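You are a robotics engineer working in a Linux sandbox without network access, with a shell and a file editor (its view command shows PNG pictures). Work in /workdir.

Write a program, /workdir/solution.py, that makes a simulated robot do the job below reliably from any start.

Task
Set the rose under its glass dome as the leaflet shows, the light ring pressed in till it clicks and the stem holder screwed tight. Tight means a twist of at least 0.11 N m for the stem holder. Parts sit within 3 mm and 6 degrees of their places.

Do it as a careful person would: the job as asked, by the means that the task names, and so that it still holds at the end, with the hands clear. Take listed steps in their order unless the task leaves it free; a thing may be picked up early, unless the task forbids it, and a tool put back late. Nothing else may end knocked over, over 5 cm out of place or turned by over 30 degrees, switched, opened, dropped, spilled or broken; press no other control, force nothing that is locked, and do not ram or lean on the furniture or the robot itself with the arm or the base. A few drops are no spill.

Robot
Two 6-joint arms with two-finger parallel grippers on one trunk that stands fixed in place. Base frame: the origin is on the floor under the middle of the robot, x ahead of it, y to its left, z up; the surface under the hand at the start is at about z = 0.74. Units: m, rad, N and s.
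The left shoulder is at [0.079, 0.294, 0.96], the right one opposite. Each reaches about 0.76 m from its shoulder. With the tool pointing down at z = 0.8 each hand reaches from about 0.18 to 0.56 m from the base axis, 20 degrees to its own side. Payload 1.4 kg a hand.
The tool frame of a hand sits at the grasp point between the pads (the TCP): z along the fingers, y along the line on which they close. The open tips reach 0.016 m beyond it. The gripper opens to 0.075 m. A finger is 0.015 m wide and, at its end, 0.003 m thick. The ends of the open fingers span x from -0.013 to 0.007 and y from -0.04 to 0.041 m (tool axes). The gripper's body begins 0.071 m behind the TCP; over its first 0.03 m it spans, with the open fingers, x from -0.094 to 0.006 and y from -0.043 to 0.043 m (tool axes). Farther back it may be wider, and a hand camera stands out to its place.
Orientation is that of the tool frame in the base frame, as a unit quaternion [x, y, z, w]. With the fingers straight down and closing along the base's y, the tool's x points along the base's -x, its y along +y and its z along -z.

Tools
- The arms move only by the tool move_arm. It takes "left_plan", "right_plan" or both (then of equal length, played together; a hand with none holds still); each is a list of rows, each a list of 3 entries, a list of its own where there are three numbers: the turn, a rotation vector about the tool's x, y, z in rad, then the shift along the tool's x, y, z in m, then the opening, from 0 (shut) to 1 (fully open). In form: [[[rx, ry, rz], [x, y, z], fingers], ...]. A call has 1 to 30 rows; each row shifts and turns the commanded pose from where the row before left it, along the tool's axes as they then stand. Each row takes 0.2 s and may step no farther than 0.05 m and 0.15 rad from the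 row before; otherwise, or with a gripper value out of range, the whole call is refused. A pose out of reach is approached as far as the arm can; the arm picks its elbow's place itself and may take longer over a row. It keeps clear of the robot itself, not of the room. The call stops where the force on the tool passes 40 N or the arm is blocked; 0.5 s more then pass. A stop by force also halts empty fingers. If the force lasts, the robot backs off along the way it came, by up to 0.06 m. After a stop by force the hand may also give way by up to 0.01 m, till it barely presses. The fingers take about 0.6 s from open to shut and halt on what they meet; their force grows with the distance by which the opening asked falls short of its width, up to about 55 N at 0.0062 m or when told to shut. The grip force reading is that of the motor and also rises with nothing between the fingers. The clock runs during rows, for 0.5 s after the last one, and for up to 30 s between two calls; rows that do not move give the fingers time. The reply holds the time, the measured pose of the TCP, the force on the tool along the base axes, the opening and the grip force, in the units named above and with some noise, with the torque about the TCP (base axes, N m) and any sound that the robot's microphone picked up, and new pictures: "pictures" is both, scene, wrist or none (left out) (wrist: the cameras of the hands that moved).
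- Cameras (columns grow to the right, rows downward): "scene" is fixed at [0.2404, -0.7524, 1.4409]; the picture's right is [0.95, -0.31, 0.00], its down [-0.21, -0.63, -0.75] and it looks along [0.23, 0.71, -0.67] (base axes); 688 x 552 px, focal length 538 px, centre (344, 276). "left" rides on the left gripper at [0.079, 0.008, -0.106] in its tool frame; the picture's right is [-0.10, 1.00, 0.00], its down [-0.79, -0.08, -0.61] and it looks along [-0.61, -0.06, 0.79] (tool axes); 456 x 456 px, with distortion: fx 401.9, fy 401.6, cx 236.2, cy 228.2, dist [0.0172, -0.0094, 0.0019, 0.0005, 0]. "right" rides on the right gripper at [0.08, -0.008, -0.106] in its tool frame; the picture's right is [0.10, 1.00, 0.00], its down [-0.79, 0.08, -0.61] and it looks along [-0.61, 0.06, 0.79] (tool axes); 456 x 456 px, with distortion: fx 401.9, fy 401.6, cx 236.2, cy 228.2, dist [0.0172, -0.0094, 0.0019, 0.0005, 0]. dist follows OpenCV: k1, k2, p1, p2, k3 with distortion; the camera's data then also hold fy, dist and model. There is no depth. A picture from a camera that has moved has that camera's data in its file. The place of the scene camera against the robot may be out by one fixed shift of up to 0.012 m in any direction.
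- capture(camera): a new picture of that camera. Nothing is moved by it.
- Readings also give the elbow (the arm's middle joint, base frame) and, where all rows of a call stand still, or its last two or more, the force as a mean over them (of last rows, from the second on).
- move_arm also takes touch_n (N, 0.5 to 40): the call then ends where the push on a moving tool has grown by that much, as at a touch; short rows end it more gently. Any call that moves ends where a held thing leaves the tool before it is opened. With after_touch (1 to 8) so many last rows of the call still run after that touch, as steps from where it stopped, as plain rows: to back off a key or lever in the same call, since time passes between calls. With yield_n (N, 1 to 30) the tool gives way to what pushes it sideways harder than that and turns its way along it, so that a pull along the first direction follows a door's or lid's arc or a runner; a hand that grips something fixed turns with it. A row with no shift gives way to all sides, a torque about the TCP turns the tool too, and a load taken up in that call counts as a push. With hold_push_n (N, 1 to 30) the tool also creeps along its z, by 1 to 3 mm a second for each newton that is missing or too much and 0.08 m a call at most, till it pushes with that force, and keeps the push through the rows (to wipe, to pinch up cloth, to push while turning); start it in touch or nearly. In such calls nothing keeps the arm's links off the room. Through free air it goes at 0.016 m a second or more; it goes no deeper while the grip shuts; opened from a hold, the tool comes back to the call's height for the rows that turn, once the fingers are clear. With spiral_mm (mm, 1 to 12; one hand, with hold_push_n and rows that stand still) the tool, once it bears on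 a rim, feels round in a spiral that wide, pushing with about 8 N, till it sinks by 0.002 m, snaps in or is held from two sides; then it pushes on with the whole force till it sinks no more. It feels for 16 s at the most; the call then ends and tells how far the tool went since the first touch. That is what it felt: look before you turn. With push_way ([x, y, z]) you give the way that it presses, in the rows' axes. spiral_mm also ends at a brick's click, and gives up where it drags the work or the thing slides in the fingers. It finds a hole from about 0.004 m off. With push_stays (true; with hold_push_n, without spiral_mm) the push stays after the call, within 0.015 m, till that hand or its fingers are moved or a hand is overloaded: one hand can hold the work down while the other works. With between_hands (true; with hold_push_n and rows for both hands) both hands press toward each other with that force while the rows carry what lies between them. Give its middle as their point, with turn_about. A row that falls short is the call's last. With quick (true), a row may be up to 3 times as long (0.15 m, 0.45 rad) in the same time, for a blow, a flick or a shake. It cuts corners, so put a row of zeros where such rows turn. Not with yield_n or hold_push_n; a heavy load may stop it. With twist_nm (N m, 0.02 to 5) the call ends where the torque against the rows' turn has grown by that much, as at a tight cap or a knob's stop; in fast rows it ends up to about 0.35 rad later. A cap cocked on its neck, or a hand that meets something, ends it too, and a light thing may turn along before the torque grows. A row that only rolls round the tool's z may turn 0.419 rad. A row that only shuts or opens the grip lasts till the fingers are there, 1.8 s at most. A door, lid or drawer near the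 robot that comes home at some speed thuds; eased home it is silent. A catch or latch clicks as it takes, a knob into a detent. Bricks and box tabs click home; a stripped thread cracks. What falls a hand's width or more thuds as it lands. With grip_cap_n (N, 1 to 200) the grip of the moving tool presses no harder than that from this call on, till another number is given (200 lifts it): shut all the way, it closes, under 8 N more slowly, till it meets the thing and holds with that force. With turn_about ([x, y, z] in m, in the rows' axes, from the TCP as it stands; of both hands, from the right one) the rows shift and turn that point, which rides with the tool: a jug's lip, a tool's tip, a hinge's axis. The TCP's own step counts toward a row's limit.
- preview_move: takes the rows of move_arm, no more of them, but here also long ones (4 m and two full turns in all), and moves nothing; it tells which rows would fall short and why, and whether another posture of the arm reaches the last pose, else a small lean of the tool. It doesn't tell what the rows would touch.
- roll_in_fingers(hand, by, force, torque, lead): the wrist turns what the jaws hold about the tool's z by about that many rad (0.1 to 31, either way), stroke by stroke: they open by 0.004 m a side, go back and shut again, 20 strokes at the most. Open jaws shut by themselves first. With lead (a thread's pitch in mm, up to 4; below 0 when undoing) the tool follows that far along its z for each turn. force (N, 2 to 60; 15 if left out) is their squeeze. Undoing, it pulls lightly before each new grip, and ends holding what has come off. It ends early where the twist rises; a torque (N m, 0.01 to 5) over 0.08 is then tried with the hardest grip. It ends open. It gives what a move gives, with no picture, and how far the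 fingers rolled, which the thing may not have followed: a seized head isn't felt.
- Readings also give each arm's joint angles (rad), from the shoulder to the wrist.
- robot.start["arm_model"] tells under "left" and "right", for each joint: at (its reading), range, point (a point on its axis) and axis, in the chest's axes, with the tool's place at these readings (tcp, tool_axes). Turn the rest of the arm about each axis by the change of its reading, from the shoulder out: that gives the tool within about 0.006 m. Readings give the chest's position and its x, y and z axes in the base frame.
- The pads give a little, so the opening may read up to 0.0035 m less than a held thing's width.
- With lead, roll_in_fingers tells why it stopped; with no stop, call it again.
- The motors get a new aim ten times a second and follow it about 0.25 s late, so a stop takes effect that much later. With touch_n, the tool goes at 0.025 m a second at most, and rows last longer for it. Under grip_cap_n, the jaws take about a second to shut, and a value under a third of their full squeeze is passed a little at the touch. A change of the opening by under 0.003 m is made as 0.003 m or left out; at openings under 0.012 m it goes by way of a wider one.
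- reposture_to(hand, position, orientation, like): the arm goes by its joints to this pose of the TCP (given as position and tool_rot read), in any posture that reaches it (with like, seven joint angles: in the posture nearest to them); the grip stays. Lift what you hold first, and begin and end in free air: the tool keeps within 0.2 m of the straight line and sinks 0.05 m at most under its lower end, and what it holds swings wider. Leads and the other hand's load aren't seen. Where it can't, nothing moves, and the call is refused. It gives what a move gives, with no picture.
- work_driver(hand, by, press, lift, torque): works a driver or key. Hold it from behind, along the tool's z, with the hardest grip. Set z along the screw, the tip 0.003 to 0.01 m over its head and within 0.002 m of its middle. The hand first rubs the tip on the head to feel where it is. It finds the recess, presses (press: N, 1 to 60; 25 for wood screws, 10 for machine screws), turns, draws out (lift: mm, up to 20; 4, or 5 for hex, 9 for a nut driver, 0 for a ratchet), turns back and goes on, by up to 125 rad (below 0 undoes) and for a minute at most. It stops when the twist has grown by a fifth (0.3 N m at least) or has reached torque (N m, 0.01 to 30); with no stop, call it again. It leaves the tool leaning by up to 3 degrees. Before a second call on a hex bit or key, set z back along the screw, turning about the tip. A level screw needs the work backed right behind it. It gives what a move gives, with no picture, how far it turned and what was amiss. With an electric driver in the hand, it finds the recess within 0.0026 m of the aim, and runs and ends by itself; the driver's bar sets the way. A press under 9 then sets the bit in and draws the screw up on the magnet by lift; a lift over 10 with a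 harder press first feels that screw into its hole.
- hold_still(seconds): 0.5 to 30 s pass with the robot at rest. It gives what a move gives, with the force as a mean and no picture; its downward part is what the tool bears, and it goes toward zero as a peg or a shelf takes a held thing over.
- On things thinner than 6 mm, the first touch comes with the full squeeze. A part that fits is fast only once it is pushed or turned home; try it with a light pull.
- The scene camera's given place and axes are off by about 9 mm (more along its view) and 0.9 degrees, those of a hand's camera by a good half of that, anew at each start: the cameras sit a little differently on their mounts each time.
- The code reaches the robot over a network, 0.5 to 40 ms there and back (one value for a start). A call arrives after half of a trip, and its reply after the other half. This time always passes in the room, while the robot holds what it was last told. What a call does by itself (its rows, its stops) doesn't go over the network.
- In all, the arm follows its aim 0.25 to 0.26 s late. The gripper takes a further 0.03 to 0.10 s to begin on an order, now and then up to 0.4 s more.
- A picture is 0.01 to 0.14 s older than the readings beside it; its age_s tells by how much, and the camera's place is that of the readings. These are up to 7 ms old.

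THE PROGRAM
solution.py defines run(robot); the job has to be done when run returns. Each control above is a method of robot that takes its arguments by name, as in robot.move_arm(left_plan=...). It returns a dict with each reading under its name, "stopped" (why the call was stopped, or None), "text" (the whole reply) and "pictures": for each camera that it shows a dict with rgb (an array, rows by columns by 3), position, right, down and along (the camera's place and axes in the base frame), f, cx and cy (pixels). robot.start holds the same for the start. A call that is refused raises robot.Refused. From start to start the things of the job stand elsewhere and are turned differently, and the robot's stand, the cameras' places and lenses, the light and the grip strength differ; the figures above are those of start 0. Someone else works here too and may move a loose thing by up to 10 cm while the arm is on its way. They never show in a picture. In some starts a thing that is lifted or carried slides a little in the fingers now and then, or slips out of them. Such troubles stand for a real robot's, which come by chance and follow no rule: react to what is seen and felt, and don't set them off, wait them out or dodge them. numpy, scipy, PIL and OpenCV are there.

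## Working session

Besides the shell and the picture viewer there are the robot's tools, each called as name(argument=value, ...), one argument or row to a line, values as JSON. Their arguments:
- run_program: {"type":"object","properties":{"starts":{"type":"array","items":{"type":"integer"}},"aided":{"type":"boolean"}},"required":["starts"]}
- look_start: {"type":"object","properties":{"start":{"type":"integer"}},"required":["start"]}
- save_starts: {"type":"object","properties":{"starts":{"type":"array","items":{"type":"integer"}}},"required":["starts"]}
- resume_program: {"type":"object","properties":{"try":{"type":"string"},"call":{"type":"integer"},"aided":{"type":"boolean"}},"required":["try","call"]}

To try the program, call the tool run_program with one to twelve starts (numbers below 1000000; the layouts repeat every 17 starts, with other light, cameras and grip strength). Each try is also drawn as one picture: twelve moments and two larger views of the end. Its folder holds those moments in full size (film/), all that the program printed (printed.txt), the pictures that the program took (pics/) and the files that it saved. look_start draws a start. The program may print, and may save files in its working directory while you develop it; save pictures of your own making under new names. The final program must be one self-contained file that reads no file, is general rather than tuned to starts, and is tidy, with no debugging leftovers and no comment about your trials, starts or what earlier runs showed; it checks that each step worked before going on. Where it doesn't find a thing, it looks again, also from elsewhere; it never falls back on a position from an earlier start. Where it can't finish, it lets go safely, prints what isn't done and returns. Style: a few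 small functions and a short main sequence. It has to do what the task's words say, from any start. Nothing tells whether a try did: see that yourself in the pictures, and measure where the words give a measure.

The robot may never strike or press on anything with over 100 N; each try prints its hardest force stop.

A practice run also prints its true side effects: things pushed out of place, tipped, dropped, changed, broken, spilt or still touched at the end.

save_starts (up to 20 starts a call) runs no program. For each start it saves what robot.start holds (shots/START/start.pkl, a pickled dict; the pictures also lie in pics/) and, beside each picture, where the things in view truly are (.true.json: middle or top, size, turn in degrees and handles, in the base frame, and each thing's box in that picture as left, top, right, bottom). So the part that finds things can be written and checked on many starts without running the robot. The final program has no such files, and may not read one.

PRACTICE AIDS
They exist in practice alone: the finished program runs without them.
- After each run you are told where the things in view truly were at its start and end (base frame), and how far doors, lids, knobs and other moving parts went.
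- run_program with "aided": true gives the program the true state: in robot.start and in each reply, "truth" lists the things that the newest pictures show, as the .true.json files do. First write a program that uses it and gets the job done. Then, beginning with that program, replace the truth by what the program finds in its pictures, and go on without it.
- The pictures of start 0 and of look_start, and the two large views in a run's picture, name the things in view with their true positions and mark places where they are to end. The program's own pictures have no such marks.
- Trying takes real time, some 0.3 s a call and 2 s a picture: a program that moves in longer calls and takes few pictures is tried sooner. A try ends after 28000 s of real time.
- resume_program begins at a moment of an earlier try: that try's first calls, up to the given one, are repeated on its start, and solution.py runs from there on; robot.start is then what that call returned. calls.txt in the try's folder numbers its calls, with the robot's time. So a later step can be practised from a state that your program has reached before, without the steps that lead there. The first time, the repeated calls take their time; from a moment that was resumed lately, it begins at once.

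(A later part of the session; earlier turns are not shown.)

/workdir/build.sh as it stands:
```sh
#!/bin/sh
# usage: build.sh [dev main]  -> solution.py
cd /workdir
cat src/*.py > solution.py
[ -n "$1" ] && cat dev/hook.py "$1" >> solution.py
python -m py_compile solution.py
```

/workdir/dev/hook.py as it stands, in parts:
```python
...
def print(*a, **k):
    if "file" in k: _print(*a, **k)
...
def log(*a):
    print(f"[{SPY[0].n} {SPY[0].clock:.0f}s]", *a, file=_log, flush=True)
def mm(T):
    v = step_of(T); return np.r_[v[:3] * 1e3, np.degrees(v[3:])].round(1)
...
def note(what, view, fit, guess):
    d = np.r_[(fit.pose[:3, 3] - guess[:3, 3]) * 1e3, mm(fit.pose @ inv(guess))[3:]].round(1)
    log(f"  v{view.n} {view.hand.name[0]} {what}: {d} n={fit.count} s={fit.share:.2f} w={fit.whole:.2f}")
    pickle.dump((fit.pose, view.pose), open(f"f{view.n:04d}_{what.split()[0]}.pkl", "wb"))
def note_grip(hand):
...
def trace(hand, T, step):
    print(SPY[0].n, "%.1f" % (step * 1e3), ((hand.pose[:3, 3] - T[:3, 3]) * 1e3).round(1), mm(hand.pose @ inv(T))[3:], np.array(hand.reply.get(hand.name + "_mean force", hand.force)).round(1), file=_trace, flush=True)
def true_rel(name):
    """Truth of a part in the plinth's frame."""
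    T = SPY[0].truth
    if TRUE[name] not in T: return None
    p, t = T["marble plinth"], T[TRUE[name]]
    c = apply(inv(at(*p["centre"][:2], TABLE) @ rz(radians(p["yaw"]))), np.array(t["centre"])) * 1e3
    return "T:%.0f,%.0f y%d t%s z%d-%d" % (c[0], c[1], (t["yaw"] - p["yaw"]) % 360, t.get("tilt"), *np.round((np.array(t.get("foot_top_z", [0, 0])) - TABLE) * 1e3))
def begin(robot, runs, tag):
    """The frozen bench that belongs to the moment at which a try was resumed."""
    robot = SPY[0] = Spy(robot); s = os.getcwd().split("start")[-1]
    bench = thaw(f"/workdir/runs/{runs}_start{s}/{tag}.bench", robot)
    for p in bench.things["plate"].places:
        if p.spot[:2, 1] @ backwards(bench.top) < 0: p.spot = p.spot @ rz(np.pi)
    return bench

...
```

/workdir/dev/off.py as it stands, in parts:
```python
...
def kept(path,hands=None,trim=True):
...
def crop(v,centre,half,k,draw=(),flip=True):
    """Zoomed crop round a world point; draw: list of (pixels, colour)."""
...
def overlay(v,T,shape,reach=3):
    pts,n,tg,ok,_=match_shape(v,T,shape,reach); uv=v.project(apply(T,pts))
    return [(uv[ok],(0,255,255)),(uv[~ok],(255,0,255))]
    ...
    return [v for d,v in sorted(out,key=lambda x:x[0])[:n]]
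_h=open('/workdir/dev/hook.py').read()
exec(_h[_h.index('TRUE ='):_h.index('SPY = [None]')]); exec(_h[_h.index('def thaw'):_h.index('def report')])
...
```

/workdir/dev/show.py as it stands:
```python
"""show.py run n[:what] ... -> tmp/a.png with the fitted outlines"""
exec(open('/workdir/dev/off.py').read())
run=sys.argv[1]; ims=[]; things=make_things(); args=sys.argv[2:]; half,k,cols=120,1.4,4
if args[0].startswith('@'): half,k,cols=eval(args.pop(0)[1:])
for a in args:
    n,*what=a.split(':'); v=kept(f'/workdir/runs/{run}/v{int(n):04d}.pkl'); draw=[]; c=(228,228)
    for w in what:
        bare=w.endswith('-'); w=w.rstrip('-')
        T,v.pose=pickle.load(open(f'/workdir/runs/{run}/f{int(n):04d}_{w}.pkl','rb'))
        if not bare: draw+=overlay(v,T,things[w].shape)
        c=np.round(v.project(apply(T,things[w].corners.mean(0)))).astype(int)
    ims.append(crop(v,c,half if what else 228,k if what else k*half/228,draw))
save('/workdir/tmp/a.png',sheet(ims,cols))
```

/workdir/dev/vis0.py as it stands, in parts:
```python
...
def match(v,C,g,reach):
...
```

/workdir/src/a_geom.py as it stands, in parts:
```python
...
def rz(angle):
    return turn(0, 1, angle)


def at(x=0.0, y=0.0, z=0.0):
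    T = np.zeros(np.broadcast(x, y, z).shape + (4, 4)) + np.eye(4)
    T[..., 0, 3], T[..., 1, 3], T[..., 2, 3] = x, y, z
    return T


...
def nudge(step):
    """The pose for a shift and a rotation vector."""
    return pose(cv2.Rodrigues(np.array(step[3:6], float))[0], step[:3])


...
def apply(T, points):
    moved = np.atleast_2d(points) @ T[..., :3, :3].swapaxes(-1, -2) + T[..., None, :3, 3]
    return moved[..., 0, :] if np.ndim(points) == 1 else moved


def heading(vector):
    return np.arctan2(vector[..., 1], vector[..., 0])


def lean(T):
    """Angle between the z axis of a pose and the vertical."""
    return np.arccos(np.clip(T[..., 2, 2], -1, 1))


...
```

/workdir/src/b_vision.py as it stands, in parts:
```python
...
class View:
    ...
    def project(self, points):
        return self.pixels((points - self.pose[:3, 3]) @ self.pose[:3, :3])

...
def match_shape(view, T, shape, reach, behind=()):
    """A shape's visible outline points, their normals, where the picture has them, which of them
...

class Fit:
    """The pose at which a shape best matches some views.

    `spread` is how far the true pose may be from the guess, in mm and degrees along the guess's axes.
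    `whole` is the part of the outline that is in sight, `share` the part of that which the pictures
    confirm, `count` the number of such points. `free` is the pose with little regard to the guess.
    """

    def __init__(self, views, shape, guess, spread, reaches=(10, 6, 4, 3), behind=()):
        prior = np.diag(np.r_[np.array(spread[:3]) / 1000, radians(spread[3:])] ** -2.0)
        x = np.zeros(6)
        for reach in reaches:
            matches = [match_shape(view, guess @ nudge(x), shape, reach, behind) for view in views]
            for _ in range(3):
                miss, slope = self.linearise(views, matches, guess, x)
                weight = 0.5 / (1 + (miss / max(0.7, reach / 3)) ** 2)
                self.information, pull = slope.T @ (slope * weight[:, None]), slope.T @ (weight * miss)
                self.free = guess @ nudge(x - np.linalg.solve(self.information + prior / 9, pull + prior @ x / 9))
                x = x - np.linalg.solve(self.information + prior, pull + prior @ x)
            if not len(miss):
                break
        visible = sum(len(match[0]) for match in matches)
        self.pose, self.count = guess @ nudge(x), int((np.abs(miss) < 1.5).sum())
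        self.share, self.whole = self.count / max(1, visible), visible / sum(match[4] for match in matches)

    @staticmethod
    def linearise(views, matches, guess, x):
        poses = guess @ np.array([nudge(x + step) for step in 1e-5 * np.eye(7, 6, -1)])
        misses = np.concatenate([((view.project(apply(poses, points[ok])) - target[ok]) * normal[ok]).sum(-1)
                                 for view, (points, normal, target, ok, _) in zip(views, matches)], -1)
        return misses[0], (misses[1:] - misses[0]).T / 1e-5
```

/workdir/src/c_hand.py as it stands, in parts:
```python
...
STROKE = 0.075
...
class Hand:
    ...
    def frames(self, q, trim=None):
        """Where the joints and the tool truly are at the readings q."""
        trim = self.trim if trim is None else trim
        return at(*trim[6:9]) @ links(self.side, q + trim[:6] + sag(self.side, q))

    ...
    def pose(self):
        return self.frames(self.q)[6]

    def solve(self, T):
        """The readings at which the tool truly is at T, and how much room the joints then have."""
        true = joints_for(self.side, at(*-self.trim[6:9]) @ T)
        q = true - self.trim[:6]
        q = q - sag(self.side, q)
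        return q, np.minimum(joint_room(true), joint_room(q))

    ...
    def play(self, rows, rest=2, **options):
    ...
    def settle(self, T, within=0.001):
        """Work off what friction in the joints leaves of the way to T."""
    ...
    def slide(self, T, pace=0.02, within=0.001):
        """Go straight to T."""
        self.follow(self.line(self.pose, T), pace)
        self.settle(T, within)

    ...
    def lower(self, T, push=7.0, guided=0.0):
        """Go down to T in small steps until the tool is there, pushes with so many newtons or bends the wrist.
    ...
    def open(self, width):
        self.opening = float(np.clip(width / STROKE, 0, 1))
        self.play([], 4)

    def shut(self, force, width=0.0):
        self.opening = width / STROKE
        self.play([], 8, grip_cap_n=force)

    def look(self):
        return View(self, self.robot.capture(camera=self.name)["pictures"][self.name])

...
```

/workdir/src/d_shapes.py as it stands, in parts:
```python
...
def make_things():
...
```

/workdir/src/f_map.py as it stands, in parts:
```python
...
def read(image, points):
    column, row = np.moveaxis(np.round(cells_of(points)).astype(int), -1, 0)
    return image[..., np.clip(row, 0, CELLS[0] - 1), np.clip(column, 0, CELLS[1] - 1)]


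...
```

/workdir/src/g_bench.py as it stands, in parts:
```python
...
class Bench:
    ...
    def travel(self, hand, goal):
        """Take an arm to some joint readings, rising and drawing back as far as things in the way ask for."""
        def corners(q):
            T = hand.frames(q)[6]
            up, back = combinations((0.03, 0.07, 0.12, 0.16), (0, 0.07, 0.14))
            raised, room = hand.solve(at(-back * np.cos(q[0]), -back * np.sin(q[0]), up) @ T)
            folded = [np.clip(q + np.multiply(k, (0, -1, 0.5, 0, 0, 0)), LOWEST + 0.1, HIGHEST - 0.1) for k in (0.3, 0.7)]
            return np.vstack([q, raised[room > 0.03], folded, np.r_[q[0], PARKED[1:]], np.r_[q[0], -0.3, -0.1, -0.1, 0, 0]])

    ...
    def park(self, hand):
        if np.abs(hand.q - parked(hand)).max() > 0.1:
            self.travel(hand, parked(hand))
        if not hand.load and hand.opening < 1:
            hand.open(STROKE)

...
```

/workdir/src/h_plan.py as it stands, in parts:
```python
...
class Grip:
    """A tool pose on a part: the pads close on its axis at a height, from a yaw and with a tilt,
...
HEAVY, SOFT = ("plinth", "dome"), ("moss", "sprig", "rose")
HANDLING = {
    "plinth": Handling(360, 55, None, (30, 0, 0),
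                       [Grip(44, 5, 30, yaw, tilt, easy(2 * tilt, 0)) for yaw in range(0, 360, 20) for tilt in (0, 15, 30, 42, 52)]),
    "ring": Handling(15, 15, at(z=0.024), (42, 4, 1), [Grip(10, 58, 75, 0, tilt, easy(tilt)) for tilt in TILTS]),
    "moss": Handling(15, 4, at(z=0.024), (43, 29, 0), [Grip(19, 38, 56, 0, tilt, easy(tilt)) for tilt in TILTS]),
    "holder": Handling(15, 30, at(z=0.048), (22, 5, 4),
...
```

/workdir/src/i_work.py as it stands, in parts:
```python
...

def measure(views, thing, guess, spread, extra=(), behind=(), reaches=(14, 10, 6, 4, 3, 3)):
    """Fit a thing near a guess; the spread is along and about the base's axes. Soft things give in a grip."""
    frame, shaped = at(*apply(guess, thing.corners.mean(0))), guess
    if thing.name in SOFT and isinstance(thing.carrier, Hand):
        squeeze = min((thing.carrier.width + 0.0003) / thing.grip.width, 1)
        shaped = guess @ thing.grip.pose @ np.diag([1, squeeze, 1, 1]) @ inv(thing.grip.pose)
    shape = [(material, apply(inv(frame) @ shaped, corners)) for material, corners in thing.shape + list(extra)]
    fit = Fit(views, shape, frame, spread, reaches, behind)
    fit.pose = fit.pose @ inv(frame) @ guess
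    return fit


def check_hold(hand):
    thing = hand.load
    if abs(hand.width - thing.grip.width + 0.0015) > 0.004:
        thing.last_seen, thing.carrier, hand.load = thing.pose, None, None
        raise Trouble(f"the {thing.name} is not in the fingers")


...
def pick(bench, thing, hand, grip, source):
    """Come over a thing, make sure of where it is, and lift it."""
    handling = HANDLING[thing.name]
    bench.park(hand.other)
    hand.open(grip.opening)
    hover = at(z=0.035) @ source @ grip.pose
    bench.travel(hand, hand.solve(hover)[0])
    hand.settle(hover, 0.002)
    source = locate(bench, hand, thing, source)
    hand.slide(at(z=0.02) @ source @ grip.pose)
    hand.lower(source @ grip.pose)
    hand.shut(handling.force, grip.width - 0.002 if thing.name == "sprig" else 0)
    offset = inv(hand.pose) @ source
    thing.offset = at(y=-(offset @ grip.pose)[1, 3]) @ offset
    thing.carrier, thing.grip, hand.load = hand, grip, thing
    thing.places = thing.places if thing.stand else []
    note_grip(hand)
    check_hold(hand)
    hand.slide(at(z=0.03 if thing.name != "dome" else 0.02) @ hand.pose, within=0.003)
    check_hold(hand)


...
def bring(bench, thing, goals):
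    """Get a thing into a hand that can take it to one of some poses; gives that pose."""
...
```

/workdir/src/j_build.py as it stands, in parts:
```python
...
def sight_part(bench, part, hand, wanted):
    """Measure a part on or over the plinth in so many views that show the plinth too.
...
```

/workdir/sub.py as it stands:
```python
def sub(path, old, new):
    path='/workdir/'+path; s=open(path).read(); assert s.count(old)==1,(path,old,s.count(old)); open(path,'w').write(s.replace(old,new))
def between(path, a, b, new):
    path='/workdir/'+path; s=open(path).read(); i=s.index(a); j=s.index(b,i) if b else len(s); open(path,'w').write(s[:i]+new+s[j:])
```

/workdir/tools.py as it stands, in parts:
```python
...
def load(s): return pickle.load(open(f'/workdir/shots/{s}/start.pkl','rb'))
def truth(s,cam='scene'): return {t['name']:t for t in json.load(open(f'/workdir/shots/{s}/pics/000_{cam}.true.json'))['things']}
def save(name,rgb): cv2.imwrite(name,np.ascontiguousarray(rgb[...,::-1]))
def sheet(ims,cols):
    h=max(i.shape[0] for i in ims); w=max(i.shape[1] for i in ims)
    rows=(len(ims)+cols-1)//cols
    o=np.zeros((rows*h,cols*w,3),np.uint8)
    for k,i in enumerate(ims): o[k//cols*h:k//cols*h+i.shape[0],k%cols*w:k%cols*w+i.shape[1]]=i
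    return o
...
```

```bash
cd /workdir; cat > r <<'E'
#!/bin/sh
# usage: ./r RUN_startS from to [width] -> compact log lines between two call numbers
sed 's/array//g; s/np.float64//g; s/[][(),'"'"']//g; s/\. / /g; s/; the commanded.*//' /workdir/runs/$1/log.txt | tr -s ' ' | awk -v a=$2 -v b=$3 '$1>=a && $1<=b && !/^[0-9]+ [0-9]+s !! move_arm stopped/ {$2=""; print}' | cut -c1-${4:-130}
E
cat > t <<'E'
#!/bin/sh
awk -v a=$2 -v b=$3 '$1>=a && $1<=b' /workdir/runs/$1/trace.txt | sed 's/[][]//g' | tr -s ' '
E
chmod +x r t; sed -i 's/| grep -av "\x27snap\x27"/| grep -av "\x27snap\x27\\|!! move_arm stopped"/; s/s\/T:\/\/g/s\/T:\/\/g; s\/; the commanded.*\/\/; s\/stopped in row [0-9]* \/\//' s; ./r 026_start2 816 850; ./t 026_start2 836 848;  ./r 026_start3 830 866; ./r 026_start0 135 200; ./r 026_start0 375 406; ./r 026_start0 740 826
```

```text
816  grip sprig w 19.4 F 1.7 off 0.2 0 -1.1 -0.2 -0 -0.1
817  plan sprig right 10 15.0 0.45 -0.09 True
821  v821 r sprig in hand: 1.8 -1.3 -1 -0 0 1.4 n=114 s=0.75 w=0.70
825  v825 r plinth: 0.2 -2.3 -1.4 -0.1 0.1 -0.2 n=273 s=0.72 w=0.54
829  v829 l plinth: 0.7 1.9 0.4 -0.3 0.4 0.1 n=198 s=0.54 w=0.82
829  v825 r sprig part: 0.5 0.2 -0 -0 0 0 n=122 s=0.58 w=0.72
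829  v829 l sprig part: 0.5 0.2 -0 -0 0 0 n=122 s=0.58 w=0.72
829  miss -2.8 0.8 39.3 -0 0.4 0.6 T:-7-3 y181 t0 z103-118
848  down -0 -0.4 15.6 -0.1 -0 0 -0.5 0.4 10
848  AGAIN the sprig did not go in
850  TROUBLE the sprig could not be put in its place
836 1.1 0.1 -0.3 25.5 -0.1 0.2 -0.1 -1.8 -1. -0.6
837 1.0 0.3 -0.3 24.7 -0.1 0.2 -0.1 -1.1 0.1 0.8
838 1.0 0.5 0.2 24.3 -0.1 -0. 0. -0.1 0. 0.3
839 1.0 -0.4 -0.3 22.6 -0.1 0.2 0. 0.2 0.2 1.1
840 1.0 -0.5 0.1 20.9 -0.1 0.2 0.1 -1.9 -0.1 0.6
841 1.0 -0.2 -0.1 20. -0.1 0.1 0. 1.5 0.4 0.6
842 1.0 -0.3 0.6 19.6 -0. -0.1 0.2 -0.8 -0.6 0.4
843 1.0 0.3 0.2 19.1 -0. -0.1 0. 0.2 0.3 0. 
844 1.0 0.1 0. 17.7 -0.1 0.1 0. -0.3 0.7 2. 
845 1.1 -0.1 0.1 17.3 -0.1 0.1 0. -0.1 -0.4 1.1
846 1.2 -0.3 -0.3 16.3 -0.1 0.1 0. -0.2 0. 3.4
847 1.4 -0.4 -0.5 15.8 -0.1 0.1 0. -0.2 0.5 7.2
848 1.5 -0.4 -0.1 15.6 -0.1 0.1 0. -0.5 0.4 10. 
834  v834 l sprig: 1.2 6.1 -0.2 -0 0.1 -19.7 n=209 s=0.97 w=1.00
848  grip sprig w 18.7 F 2.2 off 0.3 0 -1.5 0.1 -0 -0.2
850  plan sprig left 65 0.0 0.45 0.12 True
854  v854 l sprig in hand: -0.5 0.3 1.2 -0 0 -2.1 n=66 s=0.40 w=0.67
860  v860 l plinth: 0.6 0.1 -2.4 0.2 0.1 1.3 n=377 s=0.85 w=0.65
864  v864 r plinth: 1.4 1.8 -0.2 -0.1 0.7 0.8 n=222 s=0.58 w=0.83
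864  v860 l sprig part: -0.5 0.2 2.5 -0 0 -2.3 n=84 s=0.36 w=0.69
864  v864 r sprig part: -0.5 0.2 2.5 -0 0 -2.3 n=84 s=0.36 w=0.69
864  AGAIN the sprig is not where it should be
866  TROUBLE the sprig could not be put in its place
139  frozen plinth
139  plan ring left 2 15.0 0.5 0.18 True
144  v144 l ring: -1.4 0.9 1.3 -0.3 -0.1 -0.7 n=172 s=0.89 w=0.99
161  grip ring w 57.2 F 13.8 off 0.2 -0 -1.8 0.3 -0.1 0
163  plan ring left 2 15.0 0.5 0.18 True
164  AGAIN stopped in row 4 left hand: the held thing left the tool
172  plan ring left 2 15.0 0.5 0.18 True
179  v179 l ring: -3.5 -0.2 1.4 -0.4 -0.1 -2.6 n=173 s=0.88 w=0.99
194  grip ring w 57.3 F 11.7 off 1.4 0 -1.7 0 0.1 -0
195  AGAIN stopped in row 5 left hand: the held thing left the tool
399  grip holder w 13.2 F 27.2 off -1.4 0 0.1 -0.5 -1.6 0.2
402  plan holder right 7 70.0 0.32 0.14 False
404  AGAIN stopped in row 14 right hand: the held thing left the tool
749  stroke 4 2 3 2 0 0 3 4 6 3 2 5 3 3 4 -0.7 0.2 49.6 T:-00 y109 t0 z48-82
753  v753 l plinth: -0.2 0.1 -0 0 0.1 0 n=434 s=0.78 w=0.74
753  v753 l holder part: -0 -0.1 -0.6 0 -0 -0.7 n=98 s=0.89 w=0.99
774  rise 0.25 0.3 0.31 0.31 0.03
774  stroke 3 4 6 3 2 5 3 3 4 1 6 5 1 5 25 -0.7 0.1 49 T:-00 y21 t0 z48-82
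779  v779 l plinth: -0.5 0.1 2.4 0.1 -0.3 0.3 n=344 s=0.67 w=0.71
779  v779 l holder part: 0.1 -0.5 -0.8 -0 -0 -0.5 n=78 s=0.81 w=0.99
779  SAT holder -0.2 0 0.2 0 -0 -2.1 True T:-00 y21 t0 z48-82
779  frozen holder
779  plan sprig left 55 52.0 0.5 0.18 True
786  v786 l sprig: 2.2 -0.8 0.5 -0.5 -0.3 -0.9 n=168 s=0.69 w=1.00
805  grip sprig w 19.4 F 2.7 off 3.6 0 -1.1 -0.4 1.2 -0.1
808  plan sprig left 55 52.0 0.5 0.18 True
813  v813 l sprig in hand: 1.1 1.5 -0.6 -0 -0 4.6 n=59 s=0.28 w=0.89
817  v817 l plinth: -2.5 -1 -1.2 -0 0 0 n=6 s=0.50 w=0.01
821  v821 r plinth: -1.9 1.6 -0.2 0.1 0.2 0.5 n=133 s=0.46 w=0.82
825  v825 r plinth: -0.7 -0.2 -2.2 0.1 0.4 0.2 n=153 s=0.51 w=0.81
825  v821 r sprig part: 0.4 1.9 2.1 -0 -0 -0.9 n=17 s=0.19 w=0.75
825  v825 r sprig part: 0.4 1.9 2.1 -0 -0 -0.9 n=17 s=0.19 w=0.75
825  AGAIN the sprig is not where it should be
```

```bash
cd /workdir; python dev/show.py 026_start2 @90,1.8,3 821:sprig 825:sprig 829:sprig && cp tmp/a.png tmp/b1.png; python dev/show.py 026_start3 @90,1.8,3 854:sprig 860:sprig 864:sprig && cp tmp/a.png tmp/b2.png;  python dev/show.py 026_start0 @90,1.8,3 813:sprig 821:sprig 825:sprig && python - <<'E'
exec(open('/workdir/dev/off.py').read())
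save('/workdir/tmp/a.png',np.vstack([cv2.imread(f'/workdir/tmp/{n}.png')[...,::-1] for n in('b1','b2','a')]))
for n in (821,825,829):
    v=kept(f'/workdir/runs/026_start2/v{n:04d}.pkl'); print(v.truth['leaf sprig'],v.truth['marble plinth']['centre'])
E
```

```text
{'name': 'leaf sprig', 'centre': [0.451, -0.08, 0.851], 'size': [0.07, 0.038, 0.015], 'yaw': 116.0, 'tilt': 1, 'foot_top_z': [0.843, 0.859]} [0.454, -0.086, 0.767]
{'name': 'leaf sprig', 'centre': [0.449, -0.081, 0.851], 'size': [0.07, 0.038, 0.015], 'yaw': 114.0, 'tilt': 0, 'foot_top_z': [0.843, 0.858]} [0.454, -0.086, 0.767]
{'name': 'leaf sprig', 'centre': [0.449, -0.081, 0.85], 'size': [0.07, 0.038, 0.015], 'yaw': 114.0, 'tilt': 0, 'foot_top_z': [0.843, 0.858]} [0.454, -0.086, 0.767]
```

View /workdir/tmp/a.png

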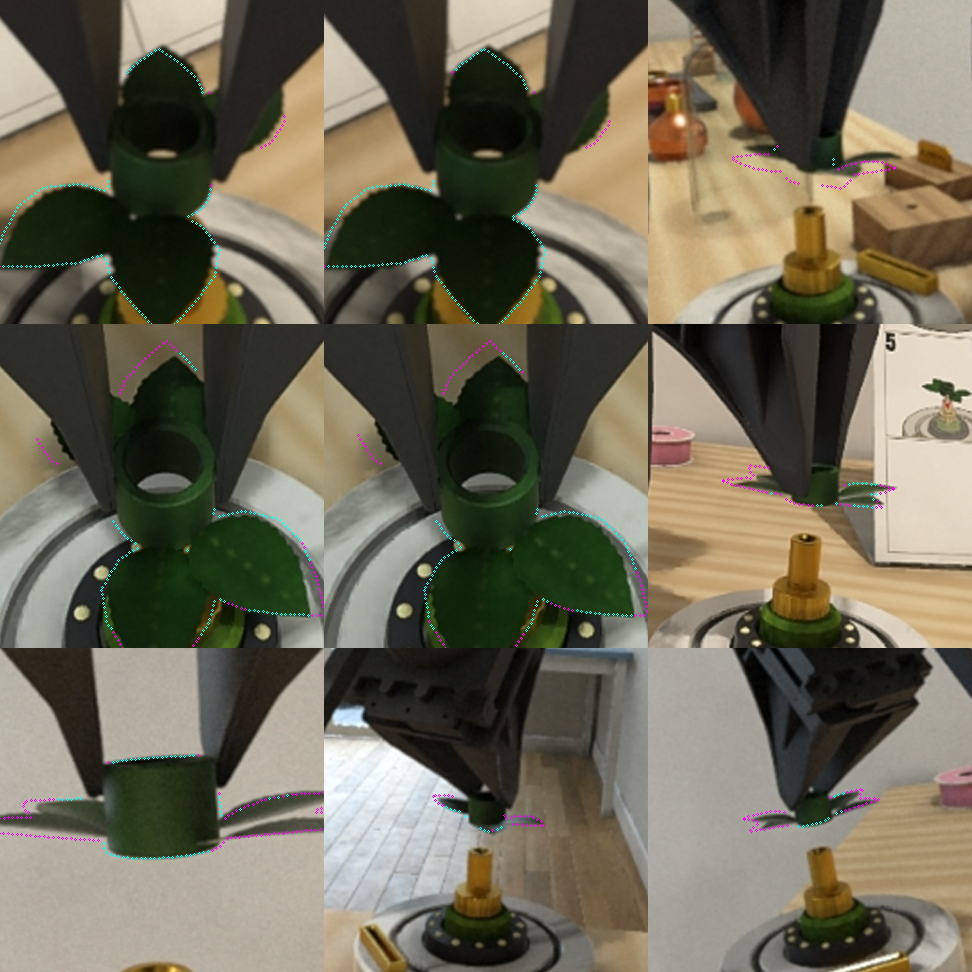

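```bash
cd /workdir; ./t 025_start1 840 846; echo; ./r 025_start1 900 938 110 | grep "miss\|down\|grip"; ./t 025_start1 930 938; echo; ./r 025_start2 700 734 110| grep "miss\|grip"; ./t 025_start2 722 734; ./r 025_start4 655 692 110| grep "miss\|grip"; ./t 025_start4 680 692
```

```text
840 1.0 -0.4 -0.1 1.4 -0.2 0.3 -0.2 -0.3 0.4 1.6
841 1.0 -0. 0.4 0.2 -0.2 0.3 -0.2 -1.6 0.5 0.6
842 3.0 0.3 0.4 21.5 -0.2 0.3 -0.2 0.2 0.2 1.4
843 3.0 -0.3 -0. 18. -0.3 0.3 -0.3 0.8 -1.1 2.8
844 3.0 -0.4 0.1 16.5 -0.3 0.3 -0.3 0.4 0.2 4.7
845 3.0 -0.4 0.1 15.7 -0.5 0.2 -0.4 0.6 0.1 12.5
846 3.0 -0.5 -0.1 14.9 -0.8 0.3 -0.3 -3.1 3.8 9.1

908  grip sprig w 18.3 F 3.1 off -1.7 -0 -0.9 -0.1 -0.5 -0.4
921  miss -0.3 -0.9 38.8 -0.2 0.5 0.8 T:0-1 y0 t1 z98-114
938  down 4.2 0.6 11.6 0.3 -1.1 -0.3 0.5 0.9 12.1
930 1.0 -0.2 0.1 1.8 0. 0.5 0.1 0.3 -0.7 0.4
931 1.0 0.3 0.2 1.5 0. 0.5 0.1 -3. 1.9 -0.3
932 1.0 0. 0. 0.6 0.1 0.4 0.1 -0.2 -0.6 0.5
933 1.0 -0.2 -0.5 0. 0. 0.4 -0.1 0.3 0.1 0.6
934 3.0 -0.6 -1.1 19. -0.3 0.4 -0.1 2. -1.1 3. 
935 3.0 -0.6 -1.1 17.1 -0.2 0.3 0. 0.5 0.9 3.7
936 3.0 -0.1 -2.6 14.7 -0.6 0.4 -0.1 -0.8 0.5 5.7
937 3.0 -1.2 -3.8 12.9 -1. 0.3 -0.3 1.9 0.1 10.9
938 3.0 -1.3 -3.6 11.6 -1.1 0.3 -0.3 0.5 0.9 12.1

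709  miss -5.5 1 40.3 -0.4 0.5 1 T:6-0 y0 t1 z100-116
722 1.0 -0. 0.3 1.1 0.1 -0.5 0.1 -0.4 0. -0.5
723 1.0 -0.2 -0.2 -1.1 0.1 -0.5 0.1 -1.1 -0.8 1.1
724 3.0 -0.3 -0. 20.4 0.1 -0.5 0.1 -0.7 -0.7 5.3
725 3.0 -0.1 -1.1 18.7 -0. -0.6 -0.1 -0.8 0. 9.4
726 3.0 0.4 -0.7 14.8 0. -0.5 -0.2 -2.7 -1.5 6.3
727 3.0 1. -0. 10. 0.2 -0.6 -0.1 -0.8 -0.6 2.1
728 2.5 1. -0.2 7.9 0.3 -0.7 -0.1 -0.3 1. 3.9
729 2.0 0.6 0.7 7.1 0.3 -0.7 -0. -1.1 0.2 2.7
730 1.8 0.8 0.1 3.8 0.3 -0.7 -0.1 -0.9 -0.6 0.4
731 1.0 0.7 0.2 2.6 0.3 -0.7 -0.1 -0.8 0.3 1.4
732 1.0 1. -0.1 1.4 0.3 -0.7 -0.1 -0.3 1.8 1.2
733 1.0 0.4 0.6 0.3 0.3 -0.7 -0. 0.8 -0.2 1.7
669  miss 0.1 -1.9 40.8 0.2 -0.2 -0.1 T:0-1 y1 t1 z100-116
680 1.0 -0.1 -0.3 -0.1 0. 0.1 -0.2 -3.1 -0.3 1.6
681 3.0 0.7 -0.6 17.6 0. 0.1 -0.3 -2.4 -0.8 0.1
682 3.0 -0.1 -0. 14.2 0. 0.1 -0.2 0.4 -0.9 -0.2
683 3.0 -0.1 -1.3 12.4 -0. 0.2 -0.4 -1.6 0.6 0.4
684 3.0 0.5 -1. 9.9 0.1 0.3 -0.3 -0.7 0. 1.3
685 2.5 0.4 -1.3 7.8 0.1 0.2 -0.4 -0.6 -0.3 1. 
686 1.9 0.3 -1.1 5.7 0.1 0.2 -0.4 -0.3 -0.5 0.5
687 1.4 0. -0.6 4. 0.1 0.2 -0.3 0.4 -0.8 0.9
688 1.0 0.2 -0.8 3.3 0.1 0.2 -0.3 -0.1 -0.1 0.6
689 1.0 0.1 -1.2 2.2 0.1 0.2 -0.4 -0.4 0.8 1.5
690 1.0 0.1 -0.8 0.7 0.1 0.3 -0.3 -1.7 0.7 1.2
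691 1.0 0.2 -1.2 -0.8 0.1 0.3 -0.4 -1.9 0.2 3.9
```

```bash
cd /workdir
python - <<'E'
from sub import *
sub('src/i_work.py','''    hand.shut(handling.force, grip.width - 0.002 if thing.name == "sprig" else 0)
''','''    hand.shut(handling.force)
''')
sub('src/c_hand.py','''    def shut(self, force, width=0.0):
        self.opening = width / STROKE
''','''    def shut(self, force):
        self.opening = 0.0
''')
between('src/b_vision.py','class Fit:',None,'''class Fit:
    """The pose at which a shape best matches some views.

    `spread` is how far the true pose may be from the guess, in mm and degrees along the guess's axes;
    `give` is a strain that the shape may be under, to either side.
    `whole` is the part of the outline that is in sight, `share` the part of that which the pictures
    confirm, `count` the number of such points. `free` is the pose with little regard to the guess.
    """

    def __init__(self, views, shape, guess, spread, reaches=(10, 6, 4, 3), behind=(), give=0):
        def strained(x):
            return guess @ nudge(x) @ (np.eye(4) + x[6] * give)

        prior = np.diag(np.r_[np.array(spread[:3]) / 1000, radians(spread[3:]), 1] ** -2.0)
        x = np.zeros(7)
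        for reach in reaches:
            matches = [match_shape(view, strained(x), shape, reach, behind) for view in views]
            for _ in range(3):
                poses = np.array([strained(x + step) for step in 1e-5 * np.eye(8, 7, -1)])
                misses = np.concatenate([((view.project(apply(poses, points[ok])) - target[ok]) * normal[ok]).sum(-1)
                                         for view, (points, normal, target, ok, _) in zip(views, matches)], -1)
                miss, slope = misses[0], (misses[1:] - misses[0]).T / 1e-5
                weight = 0.5 / (1 + (miss / max(0.7, reach / 3)) ** 2)
                information, pull = slope.T @ (slope * weight[:, None]), slope.T @ (weight * miss)
                self.free = guess @ nudge(x - np.linalg.solve(information + prior / 9, pull + prior @ x / 9))
                x = x - np.linalg.solve(information + prior, pull + prior @ x)
            if not len(miss):
                break
        visible = sum(len(match[0]) for match in matches)
        self.pose, self.information, self.count = guess @ nudge(x), information[:6, :6], int((np.abs(miss) < 1.5).sum())
        self.share, self.whole = self.count / max(1, visible), visible / sum(match[4] for match in matches)
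        self.drawn = strained(x)


''')
between('src/i_work.py','def measure(','def check_hold','''def measure(views, thing, guess, spread, extra=(), behind=(), reaches=(14, 10, 6, 4, 3, 3)):
    """Fit a thing near a guess; the spread is along and about the base's axes. Soft things give in a grip."""
    frame, shaped, give = at(*apply(guess, thing.corners.mean(0))), guess, 0
    if thing.name in SOFT and isinstance(thing.carrier, Hand):
        squeeze = thing.grip.pose @ np.diag([0, 1, 0, 0]) @ inv(thing.grip.pose)
        shaped = guess @ (np.eye(4) + min(thing.carrier.width / thing.grip.width - 1, 0) * squeeze)
        give = 0.05 * inv(frame) @ guess @ squeeze @ inv(guess) @ frame
    shape = [(material, apply(inv(frame) @ shaped, corners)) for material, corners in thing.shape + list(extra)]
    fit = Fit(views, shape, frame, spread, reaches, behind, give)
    fit.pose, fit.drawn = fit.pose @ inv(frame) @ guess, fit.drawn @ inv(frame) @ shaped
    return fit


''')
sub('dev/hook.py','pickle.dump((fit.pose, view.pose)','pickle.dump((fit.drawn, view.pose)')
E
cat > tmp/q9.py <<'E'
exec(open('/workdir/dev/off.py').read())
import types
cases=[('025_start1',736,739,17.2,0),('025_start1',826,829,17.9,0),('025_start1',918,921,18.3,0),('025_start2',706,709,17.3,1),('025_start4',666,669,17.8,1),('026_start2',825,829,19.4,0),('026_start3',860,864,18.7,0),('026_start0',821,825,19.4,0)]
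ims=[]; things=make_things()
for run,a,b,w,ok in cases:
    vs=[]; d=f'/workdir/runs/{run}/'
    for n in (a,b):
        n=[k for k in (n,n-1,n+1,n-2) if glob.glob(d+f'f{k:04d}_sprig.pkl')][0]
        v=kept(d+f'v{n:04d}.pkl'); T,v.pose=pickle.load(open(d+f'f{n:04d}_sprig.pkl','rb')); vs.append(v); v.n=n
        P,C=pickle.load(open(d+f'f{n:04d}_plinth.pkl','rb')); P=v.pose@inv(C)@P
    sp=things['sprig']; h=vs[0].hand if vs[0].o['width']<.03 else vs[0].hand.other; h.width=w/1e3; tool=h.frames(h.q)[6]
    rel=inv(T)@tool; yaw=heading(rel[:3,1])-np.pi/2; sp.carrier=h; sp.grip=Grip(13,21,42,np.degrees(yaw),0)
    f=measure(vs,sp,T,(3,3,3,.05,.05,3)); f2=measure(vs,sp,T,(3,3,3,2,2,3))
    # holder as seen in the same views
    hold=things['holder']; G=P@at(z=.048); fh=measure(vs,hold,G,(2,2,2,.05,.05,.05),behind=[apply(f.drawn,c) for _,c in sp.shape])
    F=pose(rz(heading(tool[:3,1])-np.pi/2)[:3,:3],P[:3,3]); L=lambda X:(inv(F)@X)[:3,3]*1e3
    print(run,ok,'old',L(T),'new',L(f.pose),'n',f.count,'%.2f'%f.share,'sq %.2f'%norm(f.drawn[:3,:3]@rel[:3,1]),'| tilt',L(f2.pose),'%.1f'%np.degrees(lean(f2.pose)),f2.count,'| holder',L(fh.pose),fh.count)
    for v in vs: ims.append(crop(v,np.round(v.project(apply(f.pose,(0,0,-.003)))).astype(int),int(0.045*402/norm(v.pose[:3,3]-T[:3,3])),330/2/int(0.045*402/norm(v.pose[:3,3]-T[:3,3])),overlay(v,f.drawn,sp.shape)+overlay(v,fh.pose,hold.shape)))
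save('/workdir/tmp/a.png',sheet([cv2.resize(i,(330,330)) for i in ims],4))
E
python tmp/q9.py
```

```text
025_start1 0 old [-1.49  1.03 99.45] new [-1.53  1.06 99.4 ] n 145 0.83 sq 0.85 | tilt [-1.93  1.   99.48] 2.5 150 | holder [-0.53  0.02 47.07] 149
025_start1 0 old [ 0.29  1.06 97.55] new [ 0.2   1.08 97.59] n 147 0.69 sq 0.88 | tilt [-0.03  0.86 97.86] 2.9 172 | holder [ 0.09  0.54 47.01] 131
025_start1 0 old [-0.69 -0.42 97.79] new [-0.86 -0.49 98.01] n 147 0.74 sq 0.87 | tilt [-1.3  -0.67 98.35] 2.4 160 | holder [ 0.03  0.55 47.18] 133
025_start2 1 old [-4.87  2.79 99.28] new [-4.82  2.86 99.42] n 159 0.67 sq 0.84 | tilt [-5.3   2.66 99.59] 3.2 182 | holder [ 0.57  0.3  46.82] 96
025_start4 1 old [-0.34 -1.19 99.77] new [-0.27 -1.17 99.87] n 158 0.76 sq 0.83 | tilt [-0.54 -1.33 99.93] 1.8 172 | holder [ 0.79  0.4  46.53] 92
026_start2 0 old [-2.59  1.69 98.29] new [-3.73  1.47 99.81] n 120 0.56 sq 0.93 | tilt [-2.58  1.32 98.81] 2.4 133 | holder [-0.07  0.25 47.56] 97
026_start3 0 old [ -1.11   1.33 100.9 ] new [ -0.94   1.51 100.87] n 90 0.39 sq 0.93 | tilt [-1.28  0.53 99.48] 4.6 121 | holder [-0.57  0.56 48.  ] 64
026_start0 0 old [ 1.7  -0.89 98.7 ] new [ 2.33 -1.   98.57] n 17 0.21 sq 0.91 | tilt [ 2.02 -1.45 98.4 ] 1.6 20 | holder [ 0.12 -0.44 47.31] 77
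```

View /workdir/tmp/a.png

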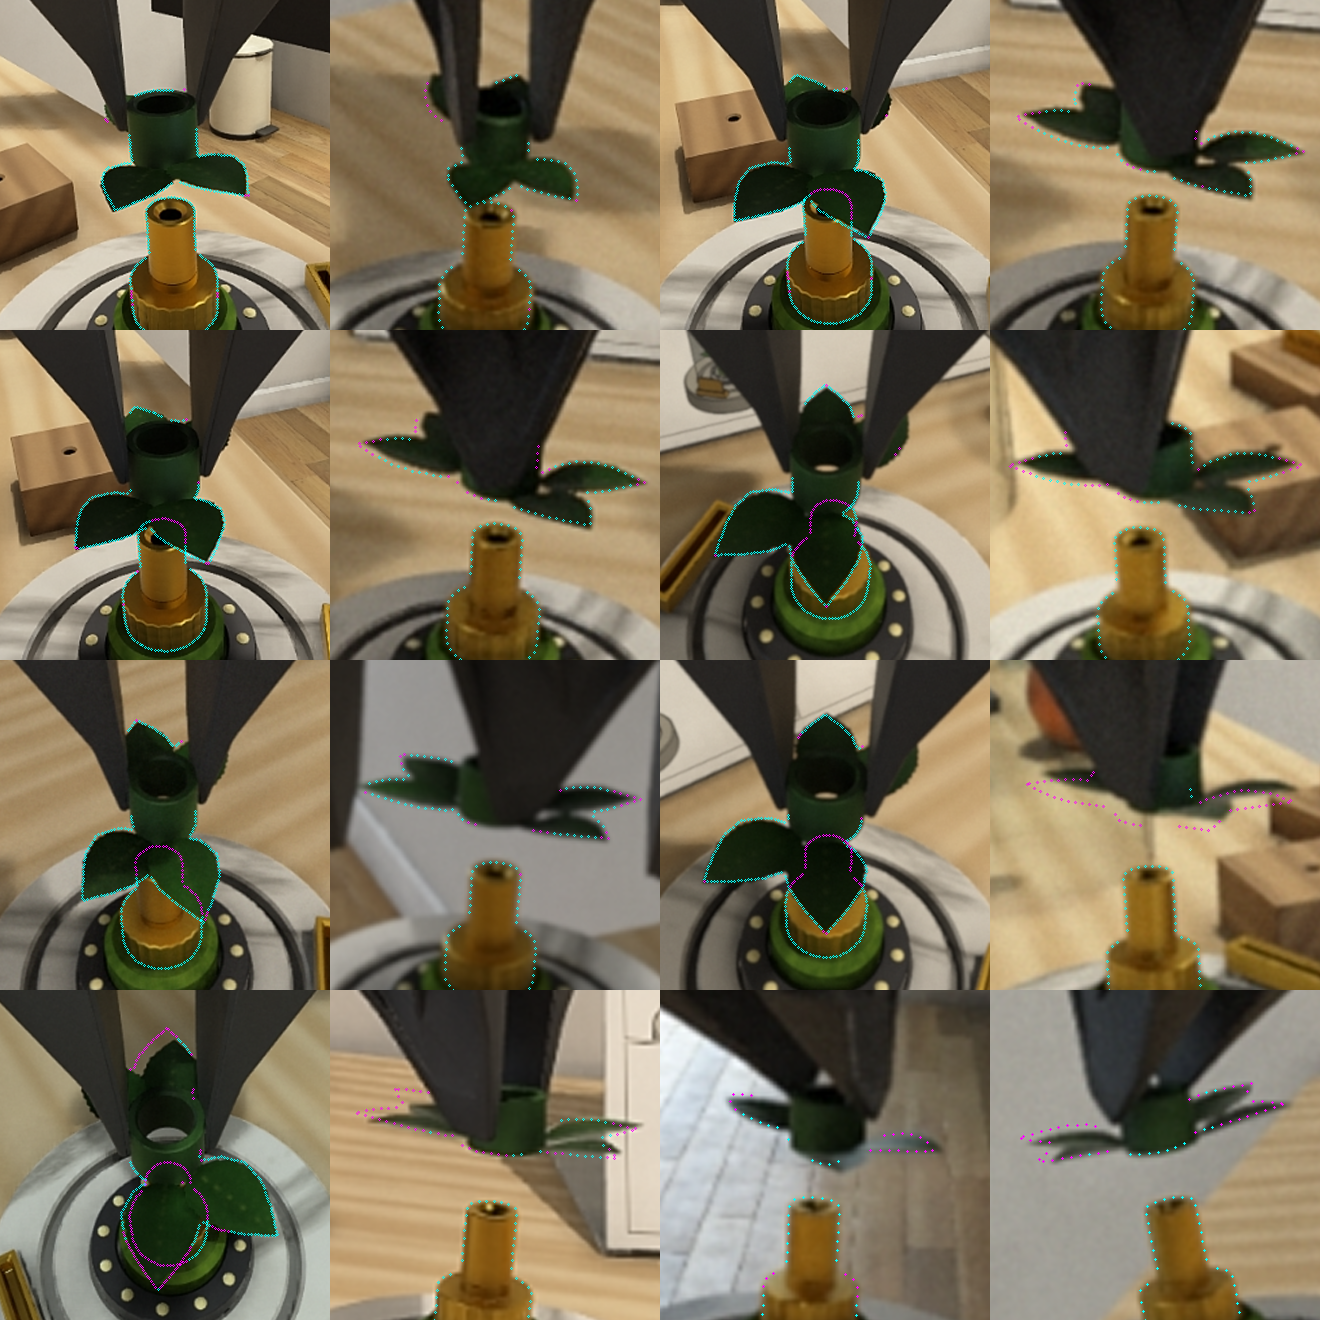

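```bash
cd /workdir; grep -a "frozen holder" runs/026_start*/log.txt; cat > dev/exp12.py <<'E'


def run(robot):
    bench = begin(robot, "026", "holder"); part = bench.things["sprig"]; handling = HANDLING["sprig"]
    try:
        goal = inv(bench.plinth.pose) @ bring(bench, part, bench.plinth.pose[None] @ handling.seat)
        hand = part.carrier
        above = lambda height: at(z=height) @ bench.plinth.pose @ goal @ inv(part.offset)
        bench.park(hand.other)
        bench.travel(hand, hand.solve(above(handling.lift))[0]); hand.slide(above(handling.lift), within=0.002)
        for k, off in enumerate([(1.5, 0), (0, 1.5), (-1.5, -1.5), (2, -2), (0, 0), (-2.5, 0)]):
            hand.play([]); sight_part(bench, part, hand, 2)
            log("miss", mm(inv(bench.plinth.pose @ goal) @ part.pose), true_rel(part.name), "off", mm(part.offset @ part.grip.pose), "w", hand.width)
            hand.settle(above(0.038), 0.002)
            hand.lower(at(*np.array(off) / 1000) @ above(0.024))
            log("entry", off, mm(inv(bench.plinth.pose @ goal) @ part.pose), hand.force)
            q0, aim0 = hand.q.copy(), hand.aim.copy()
            hand.play([], 3, hold_push_n=3, spiral_mm=4, push_way=(-hand.pose[2, :3]).tolist())
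            log("spiral", mm(inv(bench.plinth.pose @ goal) @ part.pose), hand.force, [l for l in hand.reply["text"].split("\n") if not l.startswith(("left_", "right_", "chest", "clock"))])
            hand.aim = aim0 + hand.q - q0
            v = hand.look(); log("seen", v.n, true_rel(part.name))
            hand.slide(above(0.038), within=0.002)
    except Trouble as e: log("TROUBLE", e)
    except Exception: log(traceback.format_exc())
E
./build.sh dev/exp12.py
```

```text
runs/026_start0/log.txt:[779 1132s] frozen holder
runs/026_start1/log.txt:[666 971s] frozen holder
runs/026_start2/log.txt:[637 862s] frozen holder
runs/026_start3/log.txt:[662 914s] frozen holder
```

resume_program(
  try="026_start1",
  call=666,
  aided=true,
)

```text
start 1: the program ran to its end; ended at 1037 s after 53 calls; force stops 0; side effects: dome leaves is still touched; picture: runs/027_start1/film.png
truly, at the start (base frame, m): marble plinth middle [0.369, -0.117, 0.767], turned 165.0 degrees; moss cushion middle [0.549, -0.124, 0.752], turned -170.0 degrees; leaf sprig middle [0.574, -0.048, 0.747], turned -25.0 degrees; rose head middle [0.622, -0.276, 0.761], turned 80.0 degrees; glass dome middle [0.509, -0.284, 0.822], turned -85.0 degrees; name plate middle [0.514, -0.418, 0.765], turned -91.0 degrees; light ring middle [0.351, 0.072, 0.746], turned 137.0 degrees; stem holder middle [0.447, 0.038, 0.751], turned -113.0 degrees; rose block middle [0.4, -0.245, 0.755], turned -90.0 degrees; plate block middle [0.514, -0.418, 0.75], turned -91.0 degrees; onion head middle [0.505, -0.55, 0.77], turned -90.0 degrees; copper boiler middle [0.39, -0.595, 0.786], turned -90.0 degrees
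truly, at the end (base frame, m): marble plinth middle [0.394, -0.1, 0.767], turned -119.0 degrees; moss cushion middle [0.394, -0.099, 0.776], turned -166.0 degrees; leaf sprig middle [0.396, -0.1, 0.829], turned 59.0 degrees; rose head middle [0.622, -0.276, 0.761], turned 80.0 degrees; glass dome middle [0.509, -0.284, 0.822], turned -85.0 degrees; name plate middle [0.514, -0.418, 0.765], turned -91.0 degrees; light ring middle [0.394, -0.1, 0.771], turned 127.0 degrees; stem holder middle [0.394, -0.1, 0.805], turned -120.0 degrees; rose block middle [0.4, -0.245, 0.755], turned -90.0 degrees; plate block middle [0.514, -0.418, 0.75], turned -91.0 degrees; leaflet middle [0.814, -0.212, 0.873], turned -92.0 degrees
```

```bash
cd /workdir; ./r 027_start1 660 2000 700 | grep -v " v[0-9]* [lr] plinth"
```

```text
666  plan sprig right 4 35.0 0.39 -0.11 True
675  v675 r sprig: 8.2 -0.3 2 -0.1 0.2 -1.3 n=171 s=0.90 w=0.99
690  grip sprig w 19.1 F 2.4 off -0 -0 -0.9 -0.5 -0.5 0.2
692  plan sprig right 4 35.0 0.39 -0.11 True
702  v700 r sprig part: -0.1 -0.5 0.3 -0 -0 0.7 n=124 s=0.61 w=0.75
702  v702 l sprig part: -0.1 -0.5 0.3 -0 -0 0.7 n=124 s=0.61 w=0.75
702  miss -1.1 0.8 40.7 -0.6 -0.6 1.1 T:2-1 y179 t1 z99-116 off 0.2 -0.2 -1.4 -0.9 -0.5 -0.4 w 0.0191
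718  entry 1.5 0 0.1 -1.6 23.8 0.5 0.2 -0.3 0.2 0.1 1.7
719  TROUBLE stopped in row 3 right hand: it sank and bears again or is held from two sides
```

```bash
cd /workdir; cat > dev/exp12.py <<'E'


def run(robot):
    bench = begin(robot, "026", "holder"); part = bench.things["sprig"]; handling = HANDLING["sprig"]; handling.force = 11
    try:
        goal = inv(bench.plinth.pose) @ bring(bench, part, bench.plinth.pose[None] @ handling.seat)
        hand = part.carrier
        above = lambda height: at(z=height) @ bench.plinth.pose @ goal @ inv(part.offset)
        bench.park(hand.other)
        bench.travel(hand, hand.solve(above(handling.lift))[0]); hand.slide(above(handling.lift), within=0.002)
        F = rz(heading(hand.pose[:3, 1]) - np.pi / 2)
        rel = lambda: (F.T @ (hand.pose - above(0)))[:3, 3] * 1e3
        for offs in ([(0, 0), (1, 0), (-1, 0), (0, 1), (0, -1)], [(0, 0), (2, 0), (-2, 0), (0, 2), (0, -2)], [(1, 1), (-1, 1), (1, -1), (-1, -1), (0, 0)]):
            hand.play([]); sight_part(bench, part, hand, 2)
            log("miss", mm(inv(bench.plinth.pose @ goal) @ part.pose), true_rel(part.name), "off", mm(part.offset @ part.grip.pose), "w", hand.width)
            hand.settle(above(0.038), 0.002)
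            for off in offs:
                D = at(*(F[:2, :2] @ off) / 1000)
                hand.lower(D @ above(0.0235)); first = rel(); f0 = hand.force[2]
                left = hand.lower(D @ above(0.017), 3.5, 0.004)
                log("peck", off, first, rel(), "IN" if left < 0.002 else "--", round(hand.force[2] - f0, 1))
                hand.slide(D @ above(0.03), within=0.002)
            hand.slide(above(0.038), within=0.002)
        for off in [(1.5, 0), (0, 1.5), (-1.5, -1.5)]:
            hand.play([]); sight_part(bench, part, hand, 2)
            log("miss", mm(inv(bench.plinth.pose @ goal) @ part.pose), true_rel(part.name), "off", mm(part.offset @ part.grip.pose), "w", hand.width)
            hand.settle(above(0.038), 0.002)
            hand.lower(at(*(F[:2, :2] @ off) / 1000) @ above(0.024))
            log("entry", off, rel(), hand.force)
            q0, aim0 = hand.q.copy(), hand.aim.copy()
            with suppress(Trouble): hand.play([], 3, hold_push_n=4, spiral_mm=4, push_way=(-hand.pose[2, :3]).tolist())
            log("spiral", rel(), hand.force, [l for l in hand.reply["text"].split("\n") if not l.startswith(("left_", "right_", "chest", "clock"))])
            v = hand.look(); log("seen", v.n, true_rel(part.name))
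            hand.slide(above(0.038), within=0.002)
    except Trouble as e: log("TROUBLE", e)
    except Exception: log(traceback.format_exc())
E
./build.sh dev/exp12.py
```

```text
(no output)
```

resume_program(
  try="026_start1",
  call=666,
  aided=true,
)

```text
start 1: the program ran to its end; ended at 1299 s after 370 calls; force stops 0; side effects: dome leaves is still touched; picture: runs/028_start1/film.png
truly, at the start (base frame, m): marble plinth middle [0.369, -0.117, 0.767], turned 165.0 degrees; moss cushion middle [0.549, -0.124, 0.752], turned -170.0 degrees; leaf sprig middle [0.574, -0.048, 0.747], turned -25.0 degrees; rose head middle [0.622, -0.276, 0.761], turned 80.0 degrees; glass dome middle [0.509, -0.284, 0.822], turned -85.0 degrees; name plate middle [0.514, -0.418, 0.765], turned -91.0 degrees; light ring middle [0.351, 0.072, 0.746], turned 137.0 degrees; stem holder middle [0.447, 0.038, 0.751], turned -113.0 degrees; rose block middle [0.4, -0.245, 0.755], turned -90.0 degrees; plate block middle [0.514, -0.418, 0.75], turned -91.0 degrees; onion head middle [0.505, -0.55, 0.77], turned -90.0 degrees; copper boiler middle [0.39, -0.595, 0.786], turned -90.0 degrees
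truly, at the end (base frame, m): marble plinth middle [0.392, -0.11, 0.767], turned -119.0 degrees; moss cushion middle [0.392, -0.109, 0.776], turned -165.0 degrees; leaf sprig middle [0.393, -0.102, 0.847], turned 58.0 degrees; rose head middle [0.622, -0.276, 0.761], turned 80.0 degrees; glass dome middle [0.509, -0.284, 0.822], turned -85.0 degrees; name plate middle [0.514, -0.418, 0.765], turned -91.0 degrees; light ring middle [0.392, -0.11, 0.771], turned 127.0 degrees; stem holder middle [0.392, -0.11, 0.805], turned -119.0 degrees; rose block middle [0.4, -0.245, 0.755], turned -90.0 degrees; plate block middle [0.514, -0.418, 0.75], turned -91.0 degrees; leaflet middle [0.814, -0.212, 0.873], turned -92.0 degrees
```

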